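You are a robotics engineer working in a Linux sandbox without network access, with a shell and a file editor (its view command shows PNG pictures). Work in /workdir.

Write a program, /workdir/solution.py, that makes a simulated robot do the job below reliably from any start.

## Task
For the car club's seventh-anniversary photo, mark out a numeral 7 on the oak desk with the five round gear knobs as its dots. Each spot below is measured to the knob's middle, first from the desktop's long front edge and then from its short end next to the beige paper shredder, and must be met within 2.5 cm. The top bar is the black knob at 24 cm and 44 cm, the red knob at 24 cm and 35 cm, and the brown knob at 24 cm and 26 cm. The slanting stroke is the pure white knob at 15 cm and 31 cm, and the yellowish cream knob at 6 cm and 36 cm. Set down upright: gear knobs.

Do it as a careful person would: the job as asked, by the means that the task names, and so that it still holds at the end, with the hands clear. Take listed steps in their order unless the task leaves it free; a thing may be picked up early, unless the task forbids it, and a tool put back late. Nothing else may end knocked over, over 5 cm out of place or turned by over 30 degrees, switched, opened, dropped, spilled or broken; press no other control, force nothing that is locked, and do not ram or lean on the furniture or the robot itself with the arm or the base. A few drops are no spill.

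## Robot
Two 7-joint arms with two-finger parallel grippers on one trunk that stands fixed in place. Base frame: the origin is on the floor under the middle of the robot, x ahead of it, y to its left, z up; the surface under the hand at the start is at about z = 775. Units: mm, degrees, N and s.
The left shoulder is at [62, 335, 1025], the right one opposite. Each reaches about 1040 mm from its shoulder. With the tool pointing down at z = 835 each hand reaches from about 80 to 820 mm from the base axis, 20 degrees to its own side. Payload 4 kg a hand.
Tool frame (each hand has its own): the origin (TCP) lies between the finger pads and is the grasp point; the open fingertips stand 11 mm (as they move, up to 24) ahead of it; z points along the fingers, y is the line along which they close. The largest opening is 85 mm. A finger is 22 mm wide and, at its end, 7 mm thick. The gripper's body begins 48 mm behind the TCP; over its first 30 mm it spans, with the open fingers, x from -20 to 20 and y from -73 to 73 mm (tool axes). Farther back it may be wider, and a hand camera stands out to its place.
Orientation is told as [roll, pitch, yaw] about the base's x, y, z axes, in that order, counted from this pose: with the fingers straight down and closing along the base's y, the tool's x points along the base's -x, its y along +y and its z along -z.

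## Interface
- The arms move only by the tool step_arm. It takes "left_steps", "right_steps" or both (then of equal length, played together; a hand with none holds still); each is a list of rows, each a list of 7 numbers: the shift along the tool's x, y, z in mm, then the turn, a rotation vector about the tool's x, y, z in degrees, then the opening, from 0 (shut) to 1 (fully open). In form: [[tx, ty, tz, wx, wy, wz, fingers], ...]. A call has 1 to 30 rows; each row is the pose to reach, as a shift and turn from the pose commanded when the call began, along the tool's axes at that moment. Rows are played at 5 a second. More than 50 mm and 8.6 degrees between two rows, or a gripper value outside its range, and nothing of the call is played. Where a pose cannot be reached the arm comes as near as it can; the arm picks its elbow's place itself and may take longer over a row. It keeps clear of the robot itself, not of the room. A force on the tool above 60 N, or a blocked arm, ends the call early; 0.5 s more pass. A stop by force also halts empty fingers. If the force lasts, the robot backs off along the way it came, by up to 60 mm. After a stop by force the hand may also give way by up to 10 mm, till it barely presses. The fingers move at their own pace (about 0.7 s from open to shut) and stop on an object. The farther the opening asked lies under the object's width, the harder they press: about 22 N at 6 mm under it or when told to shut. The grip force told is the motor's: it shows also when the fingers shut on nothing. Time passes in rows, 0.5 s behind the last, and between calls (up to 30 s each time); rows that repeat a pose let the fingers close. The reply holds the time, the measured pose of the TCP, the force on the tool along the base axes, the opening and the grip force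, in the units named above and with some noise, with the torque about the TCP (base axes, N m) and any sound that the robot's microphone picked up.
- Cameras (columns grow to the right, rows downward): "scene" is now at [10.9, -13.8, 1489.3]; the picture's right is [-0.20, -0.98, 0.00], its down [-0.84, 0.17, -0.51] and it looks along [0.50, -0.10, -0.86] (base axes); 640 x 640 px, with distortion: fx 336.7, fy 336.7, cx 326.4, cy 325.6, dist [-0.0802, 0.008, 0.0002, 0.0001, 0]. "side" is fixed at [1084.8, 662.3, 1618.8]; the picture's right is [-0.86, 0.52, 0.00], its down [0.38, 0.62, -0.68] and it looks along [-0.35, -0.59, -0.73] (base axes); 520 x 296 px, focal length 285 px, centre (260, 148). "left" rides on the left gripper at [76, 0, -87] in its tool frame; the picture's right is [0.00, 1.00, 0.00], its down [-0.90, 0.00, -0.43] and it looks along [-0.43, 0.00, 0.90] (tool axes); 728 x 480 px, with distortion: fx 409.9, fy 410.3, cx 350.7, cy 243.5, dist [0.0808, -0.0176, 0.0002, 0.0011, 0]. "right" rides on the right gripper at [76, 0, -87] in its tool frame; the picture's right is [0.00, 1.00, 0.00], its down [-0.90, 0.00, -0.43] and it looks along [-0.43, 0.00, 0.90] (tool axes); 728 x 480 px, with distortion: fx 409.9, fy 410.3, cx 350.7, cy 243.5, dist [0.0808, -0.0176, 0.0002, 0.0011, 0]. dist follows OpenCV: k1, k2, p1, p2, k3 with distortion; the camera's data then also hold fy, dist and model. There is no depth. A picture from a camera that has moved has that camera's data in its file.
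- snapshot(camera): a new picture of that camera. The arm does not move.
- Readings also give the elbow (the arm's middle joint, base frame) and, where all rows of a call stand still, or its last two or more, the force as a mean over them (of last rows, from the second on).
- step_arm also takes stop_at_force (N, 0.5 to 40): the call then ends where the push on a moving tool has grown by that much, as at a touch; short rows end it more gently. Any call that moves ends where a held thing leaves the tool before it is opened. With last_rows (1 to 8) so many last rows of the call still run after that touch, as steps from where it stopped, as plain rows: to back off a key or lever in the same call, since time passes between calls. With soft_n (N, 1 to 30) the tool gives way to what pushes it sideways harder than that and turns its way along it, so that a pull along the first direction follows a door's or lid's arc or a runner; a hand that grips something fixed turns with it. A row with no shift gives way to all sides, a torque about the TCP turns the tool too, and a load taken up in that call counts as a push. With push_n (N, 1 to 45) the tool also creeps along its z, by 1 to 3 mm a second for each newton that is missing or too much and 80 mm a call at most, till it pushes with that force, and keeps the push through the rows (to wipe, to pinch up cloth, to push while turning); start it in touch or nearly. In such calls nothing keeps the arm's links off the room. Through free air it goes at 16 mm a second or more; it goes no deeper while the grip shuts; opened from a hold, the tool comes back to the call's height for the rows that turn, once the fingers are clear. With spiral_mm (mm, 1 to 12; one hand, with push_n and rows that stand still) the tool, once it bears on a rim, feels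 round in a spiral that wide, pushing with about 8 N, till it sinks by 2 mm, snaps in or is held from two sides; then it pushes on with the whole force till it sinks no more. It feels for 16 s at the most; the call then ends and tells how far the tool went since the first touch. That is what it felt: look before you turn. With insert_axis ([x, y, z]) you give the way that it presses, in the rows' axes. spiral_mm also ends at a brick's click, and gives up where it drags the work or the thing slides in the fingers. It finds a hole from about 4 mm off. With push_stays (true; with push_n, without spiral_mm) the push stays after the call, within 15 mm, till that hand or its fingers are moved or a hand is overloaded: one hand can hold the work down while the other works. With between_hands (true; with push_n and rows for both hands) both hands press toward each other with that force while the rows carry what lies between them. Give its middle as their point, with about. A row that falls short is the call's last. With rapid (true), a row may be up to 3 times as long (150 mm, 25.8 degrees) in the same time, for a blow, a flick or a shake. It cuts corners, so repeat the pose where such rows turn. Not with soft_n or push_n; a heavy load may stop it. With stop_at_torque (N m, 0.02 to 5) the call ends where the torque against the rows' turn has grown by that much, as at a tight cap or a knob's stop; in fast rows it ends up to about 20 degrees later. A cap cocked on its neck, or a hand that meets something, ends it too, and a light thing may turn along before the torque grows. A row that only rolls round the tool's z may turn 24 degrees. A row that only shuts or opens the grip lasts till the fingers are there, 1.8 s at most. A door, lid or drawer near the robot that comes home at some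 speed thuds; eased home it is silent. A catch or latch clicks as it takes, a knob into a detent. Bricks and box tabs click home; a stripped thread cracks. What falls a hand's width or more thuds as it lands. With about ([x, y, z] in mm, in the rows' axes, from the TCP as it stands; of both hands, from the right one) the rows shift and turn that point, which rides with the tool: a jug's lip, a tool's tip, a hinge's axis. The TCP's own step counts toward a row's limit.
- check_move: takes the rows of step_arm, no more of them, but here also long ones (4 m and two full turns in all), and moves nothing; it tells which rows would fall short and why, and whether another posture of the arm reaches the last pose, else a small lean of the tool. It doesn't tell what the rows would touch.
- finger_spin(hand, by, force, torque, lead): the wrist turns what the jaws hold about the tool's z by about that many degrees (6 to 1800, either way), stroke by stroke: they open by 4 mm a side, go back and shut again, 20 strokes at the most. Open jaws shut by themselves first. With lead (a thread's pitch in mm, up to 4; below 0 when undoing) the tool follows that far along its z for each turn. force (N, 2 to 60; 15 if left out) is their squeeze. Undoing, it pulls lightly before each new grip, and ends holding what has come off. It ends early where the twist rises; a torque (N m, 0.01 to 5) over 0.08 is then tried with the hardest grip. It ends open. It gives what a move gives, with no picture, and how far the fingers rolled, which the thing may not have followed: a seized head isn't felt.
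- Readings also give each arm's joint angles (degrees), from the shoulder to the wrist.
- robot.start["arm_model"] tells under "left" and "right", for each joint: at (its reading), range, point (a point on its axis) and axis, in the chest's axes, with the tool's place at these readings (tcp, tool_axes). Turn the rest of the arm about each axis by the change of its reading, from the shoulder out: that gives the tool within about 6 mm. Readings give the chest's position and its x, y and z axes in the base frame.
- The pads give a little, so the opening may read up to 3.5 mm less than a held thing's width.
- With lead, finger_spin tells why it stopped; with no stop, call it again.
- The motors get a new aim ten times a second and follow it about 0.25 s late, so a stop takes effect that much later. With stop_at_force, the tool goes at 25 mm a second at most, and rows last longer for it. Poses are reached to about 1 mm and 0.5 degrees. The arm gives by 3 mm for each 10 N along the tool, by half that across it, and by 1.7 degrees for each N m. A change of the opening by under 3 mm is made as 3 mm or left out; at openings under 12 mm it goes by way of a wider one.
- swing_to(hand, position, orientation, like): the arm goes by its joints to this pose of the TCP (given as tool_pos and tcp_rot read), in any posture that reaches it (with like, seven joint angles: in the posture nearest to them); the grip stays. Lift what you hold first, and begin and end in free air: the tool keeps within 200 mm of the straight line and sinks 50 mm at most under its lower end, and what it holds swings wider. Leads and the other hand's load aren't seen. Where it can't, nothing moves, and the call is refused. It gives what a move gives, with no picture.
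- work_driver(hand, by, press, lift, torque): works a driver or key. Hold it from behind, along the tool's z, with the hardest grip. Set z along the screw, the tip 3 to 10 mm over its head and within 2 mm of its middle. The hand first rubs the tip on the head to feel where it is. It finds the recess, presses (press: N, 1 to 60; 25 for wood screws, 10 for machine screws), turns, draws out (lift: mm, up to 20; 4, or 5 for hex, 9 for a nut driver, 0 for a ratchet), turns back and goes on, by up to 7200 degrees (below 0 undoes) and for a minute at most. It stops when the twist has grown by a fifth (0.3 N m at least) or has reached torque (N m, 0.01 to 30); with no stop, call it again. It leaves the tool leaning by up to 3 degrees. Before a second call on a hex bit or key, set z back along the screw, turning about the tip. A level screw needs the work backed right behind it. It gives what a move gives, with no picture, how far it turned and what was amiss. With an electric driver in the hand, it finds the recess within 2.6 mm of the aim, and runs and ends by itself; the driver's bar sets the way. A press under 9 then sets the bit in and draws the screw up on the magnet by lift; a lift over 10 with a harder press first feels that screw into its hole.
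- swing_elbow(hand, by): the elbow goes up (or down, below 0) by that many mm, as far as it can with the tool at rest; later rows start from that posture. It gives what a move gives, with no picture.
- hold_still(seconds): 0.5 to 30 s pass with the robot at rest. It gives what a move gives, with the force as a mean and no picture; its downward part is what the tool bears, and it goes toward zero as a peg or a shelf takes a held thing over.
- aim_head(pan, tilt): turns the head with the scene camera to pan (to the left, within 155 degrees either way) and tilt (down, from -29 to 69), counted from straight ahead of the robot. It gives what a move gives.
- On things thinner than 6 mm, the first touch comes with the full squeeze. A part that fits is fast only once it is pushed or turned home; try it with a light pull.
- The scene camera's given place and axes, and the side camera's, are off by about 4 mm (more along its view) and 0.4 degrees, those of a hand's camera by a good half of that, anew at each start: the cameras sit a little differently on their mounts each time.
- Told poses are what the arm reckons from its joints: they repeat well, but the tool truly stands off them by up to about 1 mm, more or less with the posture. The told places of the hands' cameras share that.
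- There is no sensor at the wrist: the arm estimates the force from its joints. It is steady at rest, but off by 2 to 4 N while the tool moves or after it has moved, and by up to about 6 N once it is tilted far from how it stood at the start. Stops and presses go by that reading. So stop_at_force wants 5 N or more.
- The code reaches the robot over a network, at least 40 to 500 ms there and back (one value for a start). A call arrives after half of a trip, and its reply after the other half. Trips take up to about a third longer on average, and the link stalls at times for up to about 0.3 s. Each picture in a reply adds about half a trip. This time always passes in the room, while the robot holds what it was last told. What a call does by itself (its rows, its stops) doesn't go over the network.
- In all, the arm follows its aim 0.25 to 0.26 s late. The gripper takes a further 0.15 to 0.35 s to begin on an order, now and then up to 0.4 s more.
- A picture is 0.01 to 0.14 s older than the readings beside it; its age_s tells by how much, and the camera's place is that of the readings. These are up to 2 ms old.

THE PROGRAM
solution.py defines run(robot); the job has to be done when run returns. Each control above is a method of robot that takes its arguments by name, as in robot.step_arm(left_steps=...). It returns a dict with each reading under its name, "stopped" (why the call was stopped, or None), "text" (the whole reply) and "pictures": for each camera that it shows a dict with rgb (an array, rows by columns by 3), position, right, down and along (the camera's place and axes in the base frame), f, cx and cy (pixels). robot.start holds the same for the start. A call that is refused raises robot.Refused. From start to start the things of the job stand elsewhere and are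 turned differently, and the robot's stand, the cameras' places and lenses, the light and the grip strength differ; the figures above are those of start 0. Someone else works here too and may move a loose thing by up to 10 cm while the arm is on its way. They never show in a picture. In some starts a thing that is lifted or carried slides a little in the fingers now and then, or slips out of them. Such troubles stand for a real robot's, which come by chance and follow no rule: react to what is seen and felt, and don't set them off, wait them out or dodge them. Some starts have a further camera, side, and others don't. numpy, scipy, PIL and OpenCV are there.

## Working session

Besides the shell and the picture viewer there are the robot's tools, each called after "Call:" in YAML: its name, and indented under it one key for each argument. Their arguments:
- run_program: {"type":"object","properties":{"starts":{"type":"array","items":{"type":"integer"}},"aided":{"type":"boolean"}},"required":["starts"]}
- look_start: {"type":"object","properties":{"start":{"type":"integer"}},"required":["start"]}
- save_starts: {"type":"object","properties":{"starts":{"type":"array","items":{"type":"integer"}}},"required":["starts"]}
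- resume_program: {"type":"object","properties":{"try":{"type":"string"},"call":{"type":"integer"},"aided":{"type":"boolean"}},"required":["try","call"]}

Start 0 reads:
t: 0.0
left_tool_pos: [448.8, 97.8, 1095.3]
left_tcp_rot: [0.0, 0.0, 0.0]
left_wrist_force: [0.0, 0.0, 0.0]
left_wrist_torque: [0.0, 0.0, 0.0]
left_gripper_width: 85.0
left_grasp_force: 0.0
left_joint angles: [16.5, 20.8, -21.7, 73.3, 7.6, 87.2, 142.7]
left_elbow: [202.9, 294.1, 1418.9]
right_tool_pos: [387.5, -246.5, 1107.9]
right_tcp_rot: [0.0, 0.0, 0.0]
right_wrist_force: [0.0, 0.0, 0.0]
right_wrist_torque: [0.0, 0.0, 0.0]
right_gripper_width: 85.0
right_grasp_force: 0.1
right_joint angles: [125.9, -29.6, 76.6, 93.2, 28.8, 93.7, 130.8]
right_elbow: [187.0, -488.0, 1394.2]
chest position: [0.2, 0.0, 1024.9]
chest axes: [[1.0, 0.0004, 0.0], [-0.0004, 1.0, 0.0], [0.0, 0.0, 1.0]]
head pan, tilt: [-11.7, 59.1]
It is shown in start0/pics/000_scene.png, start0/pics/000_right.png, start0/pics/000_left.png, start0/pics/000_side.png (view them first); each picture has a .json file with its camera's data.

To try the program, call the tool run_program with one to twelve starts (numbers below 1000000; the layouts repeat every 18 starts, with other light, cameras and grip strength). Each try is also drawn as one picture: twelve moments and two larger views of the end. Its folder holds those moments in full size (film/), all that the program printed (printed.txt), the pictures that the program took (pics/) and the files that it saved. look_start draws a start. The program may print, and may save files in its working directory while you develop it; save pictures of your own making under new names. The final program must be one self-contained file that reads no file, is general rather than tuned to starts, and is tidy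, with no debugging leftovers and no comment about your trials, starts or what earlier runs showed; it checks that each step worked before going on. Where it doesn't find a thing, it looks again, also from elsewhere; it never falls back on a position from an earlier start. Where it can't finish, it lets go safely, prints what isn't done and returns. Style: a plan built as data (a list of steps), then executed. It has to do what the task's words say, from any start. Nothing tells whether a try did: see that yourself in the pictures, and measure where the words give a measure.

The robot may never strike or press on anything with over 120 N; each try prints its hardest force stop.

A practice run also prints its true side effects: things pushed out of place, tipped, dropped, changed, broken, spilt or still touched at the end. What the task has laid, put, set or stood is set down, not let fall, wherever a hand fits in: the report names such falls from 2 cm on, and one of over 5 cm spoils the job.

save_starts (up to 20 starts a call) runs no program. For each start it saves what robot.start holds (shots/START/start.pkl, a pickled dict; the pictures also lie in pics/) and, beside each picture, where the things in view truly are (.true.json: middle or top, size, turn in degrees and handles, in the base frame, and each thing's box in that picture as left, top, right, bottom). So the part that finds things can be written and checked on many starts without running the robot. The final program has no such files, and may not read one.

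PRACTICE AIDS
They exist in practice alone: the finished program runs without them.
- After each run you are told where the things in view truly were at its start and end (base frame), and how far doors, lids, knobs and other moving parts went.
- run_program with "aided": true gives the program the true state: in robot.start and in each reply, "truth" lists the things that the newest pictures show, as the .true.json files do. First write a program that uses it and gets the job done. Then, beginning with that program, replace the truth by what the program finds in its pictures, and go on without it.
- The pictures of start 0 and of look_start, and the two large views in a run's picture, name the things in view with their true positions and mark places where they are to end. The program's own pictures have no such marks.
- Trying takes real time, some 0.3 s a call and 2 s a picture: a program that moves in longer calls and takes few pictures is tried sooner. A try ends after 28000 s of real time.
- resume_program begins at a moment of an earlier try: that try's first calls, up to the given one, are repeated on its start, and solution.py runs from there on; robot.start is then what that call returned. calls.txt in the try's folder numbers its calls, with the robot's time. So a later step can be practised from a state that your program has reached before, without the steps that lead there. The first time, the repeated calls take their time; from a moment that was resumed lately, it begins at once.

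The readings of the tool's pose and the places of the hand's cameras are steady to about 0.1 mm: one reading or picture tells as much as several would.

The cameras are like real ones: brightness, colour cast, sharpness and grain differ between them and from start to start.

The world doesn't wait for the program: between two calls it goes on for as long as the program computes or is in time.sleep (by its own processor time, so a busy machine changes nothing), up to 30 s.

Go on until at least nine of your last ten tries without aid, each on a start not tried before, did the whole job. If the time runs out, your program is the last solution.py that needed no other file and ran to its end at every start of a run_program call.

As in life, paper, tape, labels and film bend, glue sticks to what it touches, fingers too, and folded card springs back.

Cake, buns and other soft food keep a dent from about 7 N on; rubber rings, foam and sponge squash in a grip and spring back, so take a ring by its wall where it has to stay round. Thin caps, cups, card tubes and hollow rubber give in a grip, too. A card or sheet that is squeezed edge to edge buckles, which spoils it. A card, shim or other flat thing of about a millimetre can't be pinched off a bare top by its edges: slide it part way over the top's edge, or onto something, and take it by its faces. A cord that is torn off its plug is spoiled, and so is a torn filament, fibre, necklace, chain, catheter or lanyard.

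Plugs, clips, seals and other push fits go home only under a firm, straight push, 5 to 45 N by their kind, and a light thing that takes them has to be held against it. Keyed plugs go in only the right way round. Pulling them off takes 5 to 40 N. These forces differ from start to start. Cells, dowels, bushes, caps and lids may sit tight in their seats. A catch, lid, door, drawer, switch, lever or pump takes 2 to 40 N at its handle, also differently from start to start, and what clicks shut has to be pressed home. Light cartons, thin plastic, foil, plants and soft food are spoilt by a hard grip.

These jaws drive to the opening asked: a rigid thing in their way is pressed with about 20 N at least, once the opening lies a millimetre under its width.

```bash
cd /workdir; ls -laR . | head -50; cat start0/pics/*.json
```

```text
.:
total 16
drwxr-xr-x  4 agent agent 4096 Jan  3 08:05 .
drwxr-xr-x 22 root  root  4096 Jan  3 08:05 ..
drwxr-xr-x  2 agent agent 4096 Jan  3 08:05 pics
drwxr-xr-x  3 agent agent 4096 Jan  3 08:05 start0

./pics:
total 8
drwxr-xr-x 2 agent agent 4096 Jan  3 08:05 .
drwxr-xr-x 4 agent agent 4096 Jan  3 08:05 ..

./start0:
total 12
drwxr-xr-x 3 agent agent 4096 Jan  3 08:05 .
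drwxr-xr-x 4 agent agent 4096 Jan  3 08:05 ..
drwxr-xr-x 2 agent agent 4096 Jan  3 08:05 pics

./start0/pics:
total 2016
drwxr-xr-x 2 agent agent   4096 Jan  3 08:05 .
drwxr-xr-x 3 agent agent   4096 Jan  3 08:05 ..
-rw-r--r-- 1 agent agent    270 Jan  1  1970 000_left.json
-rw-r--r-- 1 agent agent 530752 Jan  1  1970 000_left.png
-rw-r--r-- 1 agent agent    272 Jan  1  1970 000_right.json
-rw-r--r-- 1 agent agent 486186 Jan  1  1970 000_right.png
-rw-r--r-- 1 agent agent    272 Jan  1  1970 000_scene.json
-rw-r--r-- 1 agent agent 710935 Jan  1  1970 000_scene.png
-rw-r--r-- 1 agent agent    195 Jan  1  1970 000_side.json
-rw-r--r-- 1 agent agent 306905 Jan  1  1970 000_side.png
{"position": [372.4, 98.4, 1182.4], "right": [-0.0011, 1.0, 0.0011], "down": [0.9032, 0.0005, 0.4294], "along": [0.4294, 0.0014, -0.9032], "f": 409.9, "cx": 350.7, "cy": 243.5, "fy": 410.3, "dist": [0.0808, -0.0176, 0.0002, 0.0011, 0], "model": "radial", "age_s": 0.021}{"position": [312.2, -246.0, 1195.3], "right": [-0.0008, 1.0, 0.0005], "down": [0.9035, 0.0005, 0.4286], "along": [0.4286, 0.0008, -0.9035], "f": 409.9, "cx": 350.7, "cy": 243.5, "fy": 410.3, "dist": [0.0808, -0.0176, 0.0002, 0.0011, 0], "model": "radial", "age_s": 0.028}{"position": [10.9, -13.8, 1489.3], "right": [-0.2026, -0.9793, 0.0], "down": [-0.8404, 0.1738, -0.5133], "along": [0.5027, -0.104, -0.8582], "f": 336.7, "cx": 326.4, "cy": 325.6, "fy": 336.7, "dist": [-0.0802, 0.008, 0.0002, 0.0001, 0], "model": "radial", "age_s": 0.038}{"position": [1084.8, 662.3, 1618.8], "right": [-0.856, 0.5169, 0.0], "down": [0.3767, 0.6238, -0.6848], "along": [-0.354, -0.5862, -0.7287], "f": 284.8, "cx": 260.0, "cy": 148.0, "age_s": 0.059}
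```

View /workdir/start0/pics/000_scene.png

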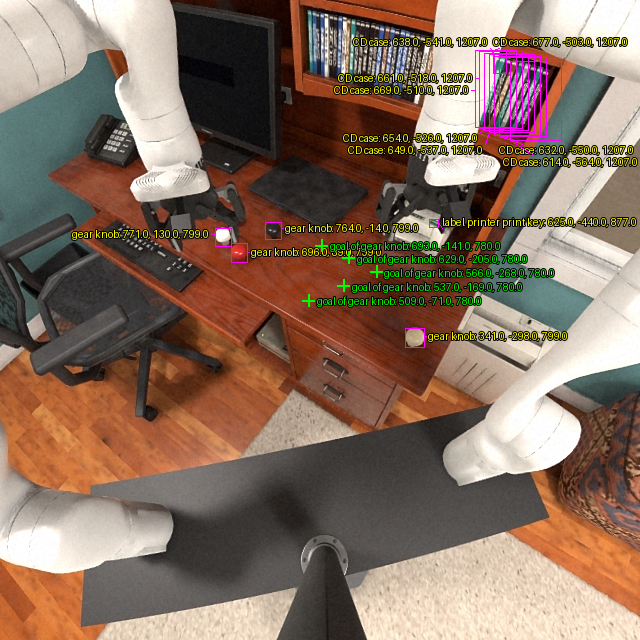

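View /workdir/start0/pics/000_right.png

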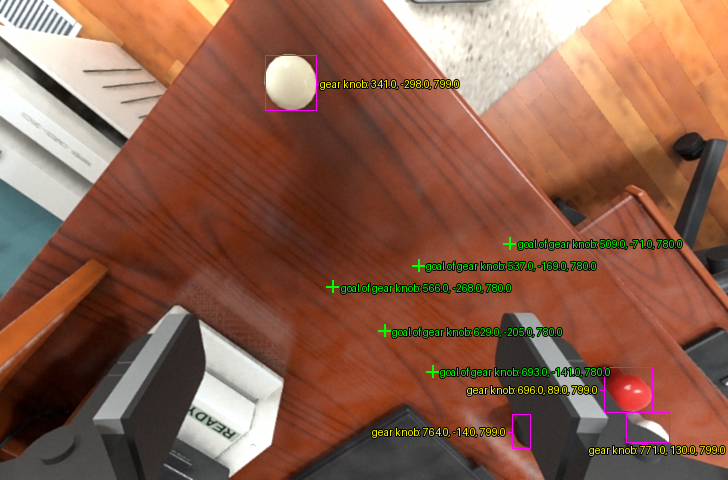

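View /workdir/start0/pics/000_left.png

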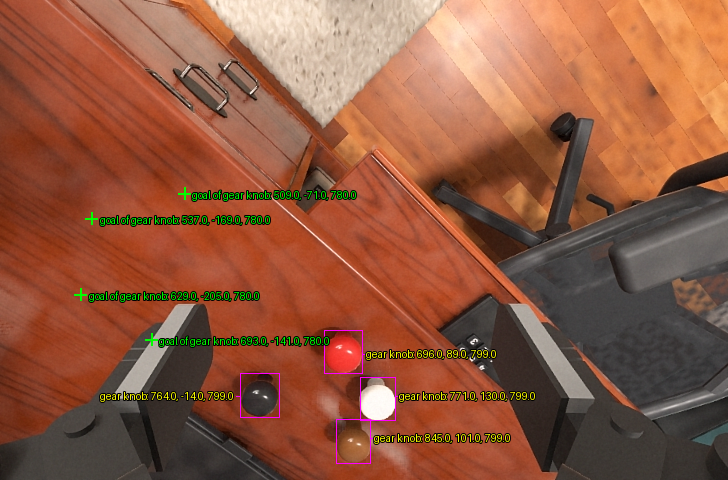

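View /workdir/start0/pics/000_side.png

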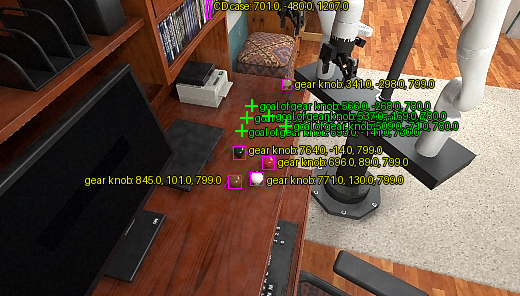

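Call:
save_starts:
  starts: [0,1,2,3,4,5,6,7,8,9,10,11,12,13,14,15,16,17]

```text
shots/0: start.pkl, pics/000_scene.true.json, pics/000_right.true.json, pics/000_left.true.json, pics/000_side.true.json
shots/1: start.pkl, pics/000_scene.true.json, pics/000_right.true.json, pics/000_left.true.json, pics/000_side.true.json
shots/2: start.pkl, pics/000_scene.true.json, pics/000_right.true.json, pics/000_left.true.json, pics/000_side.true.json
shots/3: start.pkl, pics/000_scene.true.json, pics/000_right.true.json, pics/000_left.true.json, pics/000_side.true.json
shots/4: start.pkl, pics/000_scene.true.json, pics/000_right.true.json, pics/000_left.true.json, pics/000_side.true.json
shots/5: start.pkl, pics/000_scene.true.json, pics/000_right.true.json, pics/000_left.true.json, pics/000_side.true.json
shots/6: start.pkl, pics/000_scene.true.json, pics/000_right.true.json, pics/000_left.true.json, pics/000_side.true.json
shots/7: start.pkl, pics/000_scene.true.json, pics/000_right.true.json, pics/000_left.true.json, pics/000_side.true.json
shots/8: start.pkl, pics/000_scene.true.json, pics/000_right.true.json, pics/000_left.true.json, pics/000_side.true.json
shots/9: start.pkl, pics/000_scene.true.json, pics/000_right.true.json, pics/000_left.true.json, pics/000_side.true.json
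shots/10: start.pkl, pics/000_scene.true.json, pics/000_right.true.json, pics/000_left.true.json, pics/000_side.true.json
shots/11: start.pkl, pics/000_scene.true.json, pics/000_right.true.json, pics/000_left.true.json, pics/000_side.true.json
shots/12: start.pkl, pics/000_scene.true.json, pics/000_right.true.json, pics/000_left.true.json, pics/000_side.true.json
shots/13: start.pkl, pics/000_scene.true.json, pics/000_right.true.json, pics/000_left.true.json, pics/000_side.true.json
shots/14: start.pkl, pics/000_scene.true.json, pics/000_right.true.json, pics/000_left.true.json, pics/000_side.true.json
shots/15: start.pkl, pics/000_scene.true.json, pics/000_right.true.json, pics/000_left.true.json, pics/000_side.true.json
shots/16: start.pkl, pics/000_scene.true.json, pics/000_right.true.json, pics/000_left.true.json, pics/000_side.true.json
shots/17: start.pkl, pics/000_scene.true.json, pics/000_right.true.json, pics/000_left.true.json, pics/000_side.true.json
```

```bash
cd /workdir; ls shots/0 shots/0/pics; cat shots/0/pics/000_scene.true.json | head -c 5000; echo; python3 -c "
import pickle
s=pickle.load(open('shots/0/start.pkl','rb'))
for k,v in s.items():
    if k!='pictures': print(k,':',v)
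for k,v in s['pictures'].items(): print(k,{a:(b if a!='rgb' else b.shape) for a,b in v.items()})
"; nproc; python3 -V; pip list 2>/dev/null
```

```text
shots/0:
pics
start.pkl

shots/0/pics:
000_left.json
000_left.png
000_left.true.json
000_right.json
000_right.png
000_right.true.json
000_scene.json
000_scene.png
000_scene.true.json
000_side.json
000_side.png
000_side.true.json
{"time_s": 0.0, "things": [{"name": "gear knob", "centre": [764.0, -14.0, 799.0], "size": [44.0, 44.0, 48.0], "yaw": -45.0, "tilt": 0, "foot_top_z": [775.0, 823.0], "box": [265, 222, 281, 239]}, {"name": "oak desk", "top": [700.0, 7.0, 775.0], "size": [960.0, 220.0], "yaw": -135.0}, {"name": "gear knob", "centre": [696.0, 89.0, 799.0], "size": [44.0, 44.0, 48.0], "yaw": -166.0, "tilt": 0, "foot_top_z": [775.0, 823.0], "box": [231, 243, 247, 262]}, {"name": "gear knob", "centre": [845.0, 101.0, 799.0], "size": [44.0, 44.0, 48.0], "yaw": -39.0, "tilt": 0, "foot_top_z": [775.0, 823.0]}, {"name": "gear knob", "centre": [771.0, 130.0, 799.0], "size": [44.0, 44.0, 48.0], "yaw": 11.0, "tilt": 0, "foot_top_z": [775.0, 823.0], "box": [215, 228, 231, 246]}, {"name": "gear knob", "centre": [341.0, -298.0, 799.0], "size": [44.0, 44.0, 48.0], "yaw": 59.0, "tilt": 0, "foot_top_z": [775.0, 823.0], "box": [405, 328, 424, 347]}, {"name": "label printer print key", "centre": [625.0, -440.0, 877.0], "handles": [[625.0, -440.0, 880.0]], "moves": "slides", "axis": [0.0, 0.0, -1.0], "now": -0.0, "shut_open": [0.0, 3.0], "box": [429, 219, 438, 227]}, {"name": "CD case", "centre": [669.0, -510.0, 1207.0], "size": [10.0, 142.0, 125.0], "yaw": -135.0, "tilt": 0, "foot_top_z": [1145.0, 1270.0], "box": [475, 50, 516, 127]}, {"name": "CD case", "centre": [661.0, -518.0, 1207.0], "size": [10.0, 142.0, 125.0], "yaw": -135.0, "tilt":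 0, "foot_top_z": [1145.0, 1270.0], "box": [479, 51, 522, 128]}, {"name": "CD case", "centre": [654.0, -526.0, 1207.0], "size": [10.0, 142.0, 125.0], "yaw": -135.0, "tilt": 0, "foot_top_z": [1145.0, 1270.0], "box": [484, 53, 528, 130]}, {"name": "CD case", "centre": [677.0, -503.0, 1207.0], "size": [10.0, 142.0, 125.0], "yaw": -135.0, "tilt": 0, "foot_top_z": [1145.0, 1270.0], "box": [493, 50, 506, 73]}, {"name": "CD case", "centre": [638.0, -541.0, 1207.0], "size": [10.0, 142.0, 125.0], "yaw": -135.0, "tilt": 0, "foot_top_z": [1145.0, 1270.0], "box": [494, 56, 540, 135]}, {"name": "CD case", "centre": [632.0, -550.0, 1207.0], "size": [10.0, 142.0, 125.0], "yaw": -135.0, "tilt": 0, "foot_top_z": [1145.0, 1270.0], "box": [499, 57, 546, 136]}, {"name": "CD case", "centre": [649.0, -537.0, 1207.0], "size": [10.0, 142.0, 125.0], "yaw": -135.0, "tilt": 0, "foot_top_z": [1145.0, 1270.0], "box": [489, 54, 534, 132]}, {"name": "CD case", "centre": [701.0, -480.0, 1207.0], "size": [10.0, 142.0, 125.0], "yaw": -135.0, "tilt": 0, "foot_top_z": [1145.0, 1270.0]}, {"name": "CD case", "centre": [614.0, -564.0, 1207.0], "size": [10.0, 142.0, 125.0], "yaw": -135.0, "tilt": 0, "foot_top_z": [1145.0, 1270.0], "box": [510, 61, 561, 140]}]}
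stopped : None
text : t: 0.0
left_tool_pos: [448.8, 97.8, 1095.3]
left_tcp_rot: [0.0, 0.0, 0.0]
left_wrist_force: [0.0, 0.0, 0.0]
left_wrist_torque: [0.0, 0.0, 0.0]
left_gripper_width: 85.0
left_grasp_force: 0.0
left_joint angles: [16.5, 20.8, -21.7, 73.3, 7.6, 87.2, 142.7]
left_elbow: [202.9, 294.1, 1418.9]
right_tool_pos: [387.5, -246.5, 1107.9]
right_tcp_rot: [0.0, 0.0, 0.0]
right_wrist_force: [0.0, 0.0, 0.0]
right_wrist_torque: [0.0, 0.0, 0.0]
right_gripper_width: 85.0
right_grasp_force: 0.1
right_joint angles: [125.9, -29.6, 76.6, 93.2, 28.8, 93.7, 130.8]
right_elbow: [187.0, -488.0, 1394.2]
chest position: [0.2, 0.0, 1024.9]
chest axes: [[1.0, 0.0004, 0.0], [-0.0004, 1.0, 0.0], [0.0, 0.0, 1.0]]
head pan, tilt: [-11.7, 59.1]
t : 0.0
left_tool_pos : [448.8, 97.8, 1095.3]
left_tcp_rot : [0.0, 0.0, 0.0]
left_wrist_force : [0.0, 0.0, 0.0]
left_wrist_torque : [0.0, 0.0, 0.0]
left_gripper_width : 85.0
left_grasp_force : 0.0
left_joint angles : [16.5, 20.8, -21.7, 73.3, 7.6, 87.2, 142.7]
left_elbow : [202.9, 294.1, 1418.9]
right_tool_pos : [387.5, -246.5, 1107.9]
right_tcp_rot : [0.0, 0.0, 0.0]
right_wrist_force : [0.0, 0.0, 0.0]
right_wrist_torque : [0.0, 0.0, 0.0]
right_gripper_width : 85.0
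right_grasp_force : 0.1
right_joint angles : [125.9, -29.6, 76.6, 93.2, 28.8, 93.7, 130.8]
right_elbow : [187.0, -488.0, 1394.2]
chest position : [0.2, 0.0, 1024.9]
chest axes : [[1.0, 0.0004, 0.0], [-0.0004, 1.0, 0.0], [0.0, 0.0, 1.0]]
head pan, tilt : [-11.7, 59.1]
arm_model : {'left': {'at': [16.55, 20.85, -21.72, 73.27, 7.59, 87.25, 142.68], 'range': [[-175.0, 175.0], [-126.0, 126.0], [-175.0, 175.0], [2.0, 145.0], [-175.0, 175.0], [-117.0, 117.0], [-175.0, 175.0]], 'point': [[60.0, 330.0, -128.4], [61.5, 335.2, 0.0], [135.1, 319.9, 196.6], [203.1, 293.6, 394.1], [364.8, 162.3, 385.0], [448.9, 98.0, 379.9], [448.8, 97.8, 212.5]], 'axis': [[0.0, 0.0, -1.0], [0.2848, 0.9586, 0.0], [0.3411, -0.1013, 0.9345], [0.5961, 0.7921, -0.1317], [0.7943, -0.6056, -0.0476], [0.6063, 0.7952, 0.0003], [0.0005, 0.0, -1.0]], 'slides': [False, False, False, False, False, False, False], 'tcp': [448.9, 97.8, 70.4], 'tool_axes': [[-1.0, 0.0001, -0.0005], [0.0001, 1.0, 0.0], [0.0005, 0.0, -1.0]]}, 'right': {'at': [125.94, -29.56, 76.62, 93.23, 28.76, 93.75, 130.81], 'range': [[-175.0, 175.0], [-126.0, 126.0], [-175.0, 175.0], [2.0, 145.0], [-175.0, 175.0], [-117.0, 117.0], [-175.0, 175.0]], 'point': [[60.0, -330.0, -128.4], [64.4, -326.8, 0.0], [130.4, -407.1, 183.0], [187.0, -487.7, 369.1], [318.6, -326.7, 385.6], [387.5, -246.6, 392.5], [387.4, -246.6, 225.1]], 'axis': [[0.0, 0.0, 1.0], [-0.8097, -0.5869, 0.0], [-0.2895, 0.3994, -0.8698], [-0.684, 0.5494, 0.4799], [-0.6522, -0.7552, -0.0649], [-0.7568, 0.6536, -0.0003], [0.0001, 0.0005, 1.0]], 'slides': [False, False, False, False, False, False, False], 'tcp': [387.4, -246.7, 83.0], 'tool_axes': [[-1.0, 0.0002, 0.0001], [0.0002, 1.0, -0.0005], [-0.0001, -0.0005, -1.0]]}}
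scene {'position': array([  10.9,  -13.8, 1489.3]), 'right': array([-0.2026, -0.9793,  0.    ]), 'down': array([-0.8404,  0.1738, -0.5133]), 'along': array([ 0.5027, -0.104 , -0.8582]), 'f': 336.7, 'cx': 326.4, 'cy': 325.6, 'fy': 336.7, 'dist': array([-0.0802,  0.008 ,  0.0002,  0.0001,  0.    ]), 'model': 'radial', 'age_s': 0.038, 'rgb': (640, 640, 3)}
right {'position': array([ 312.2, -246. , 1195.3]), 'right': array([-8.e-04,  1.e+00,  5.e-04]), 'down': array([9.035e-01, 5.000e-04, 4.286e-01]), 'along': array([ 4.286e-01,  8.000e-04, -9.035e-01]), 'f': 409.9, 'cx': 350.7, 'cy': 243.5, 'fy': 410.3, 'dist': array([ 0.0808, -0.0176,  0.0002,  0.0011,  0.    ]), 'model': 'radial', 'age_s': 0.028, 'rgb': (480, 728, 3)}
left {'position': array([ 372.4,   98.4, 1182.4]), 'right': array([-0.0011,  1.    ,  0.0011]), 'down': array([9.032e-01, 5.000e-04, 4.294e-01]), 'along': array([ 0.4294,  0.0014, -0.9032]), 'f': 409.9, 'cx': 350.7, 'cy': 243.5, 'fy': 410.3, 'dist': array([ 0.0808, -0.0176,  0.0002,  0.0011,  0.    ]), 'model': 'radial', 'age_s': 0.021, 'rgb': (480, 728, 3)}
side {'position': array([1084.8,  662.3, 1618.8]), 'right': array([-0.856 ,  0.5169,  0.    ]), 'down': array([ 0.3767,  0.6238, -0.6848]), 'along': array([-0.354 , -0.5862, -0.7287]), 'f': 284.8, 'cx': 260.0, 'cy': 148.0, 'age_s': 0.059, 'rgb': (296, 520, 3)}
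2
Python 3.13.15
```

```bash
cd /workdir; mkdir -p v; cat > mont.py <<'E'
import pickle,sys,cv2,numpy as np
def load(i): return pickle.load(open(f'shots/{i}/start.pkl','rb'))
def mont(ims,cols,name):
    h=max(i.shape[0] for i in ims); w=max(i.shape[1] for i in ims)
    rows=(len(ims)+cols-1)//cols
    M=np.zeros((rows*h,cols*w,3),np.uint8)
    for k,i in enumerate(ims): M[k//cols*h:k//cols*h+i.shape[0],k%cols*w:k%cols*w+i.shape[1]]=i
    cv2.imwrite(name,M[:,:,::-1])
if __name__=='__main__':
  for g in range(3):
    ims=[]
    for i in range(g*6,g*6+6):
        im=np.array(load(i)['pictures']['scene']['rgb']).copy()
        cv2.putText(im,str(i),(10,630),0,1,(0,255,0),2); ims.append(im)
    mont(ims,3,f'v/sc{g}.png')
E
python3 mont.py
```

```text
(no output)
```

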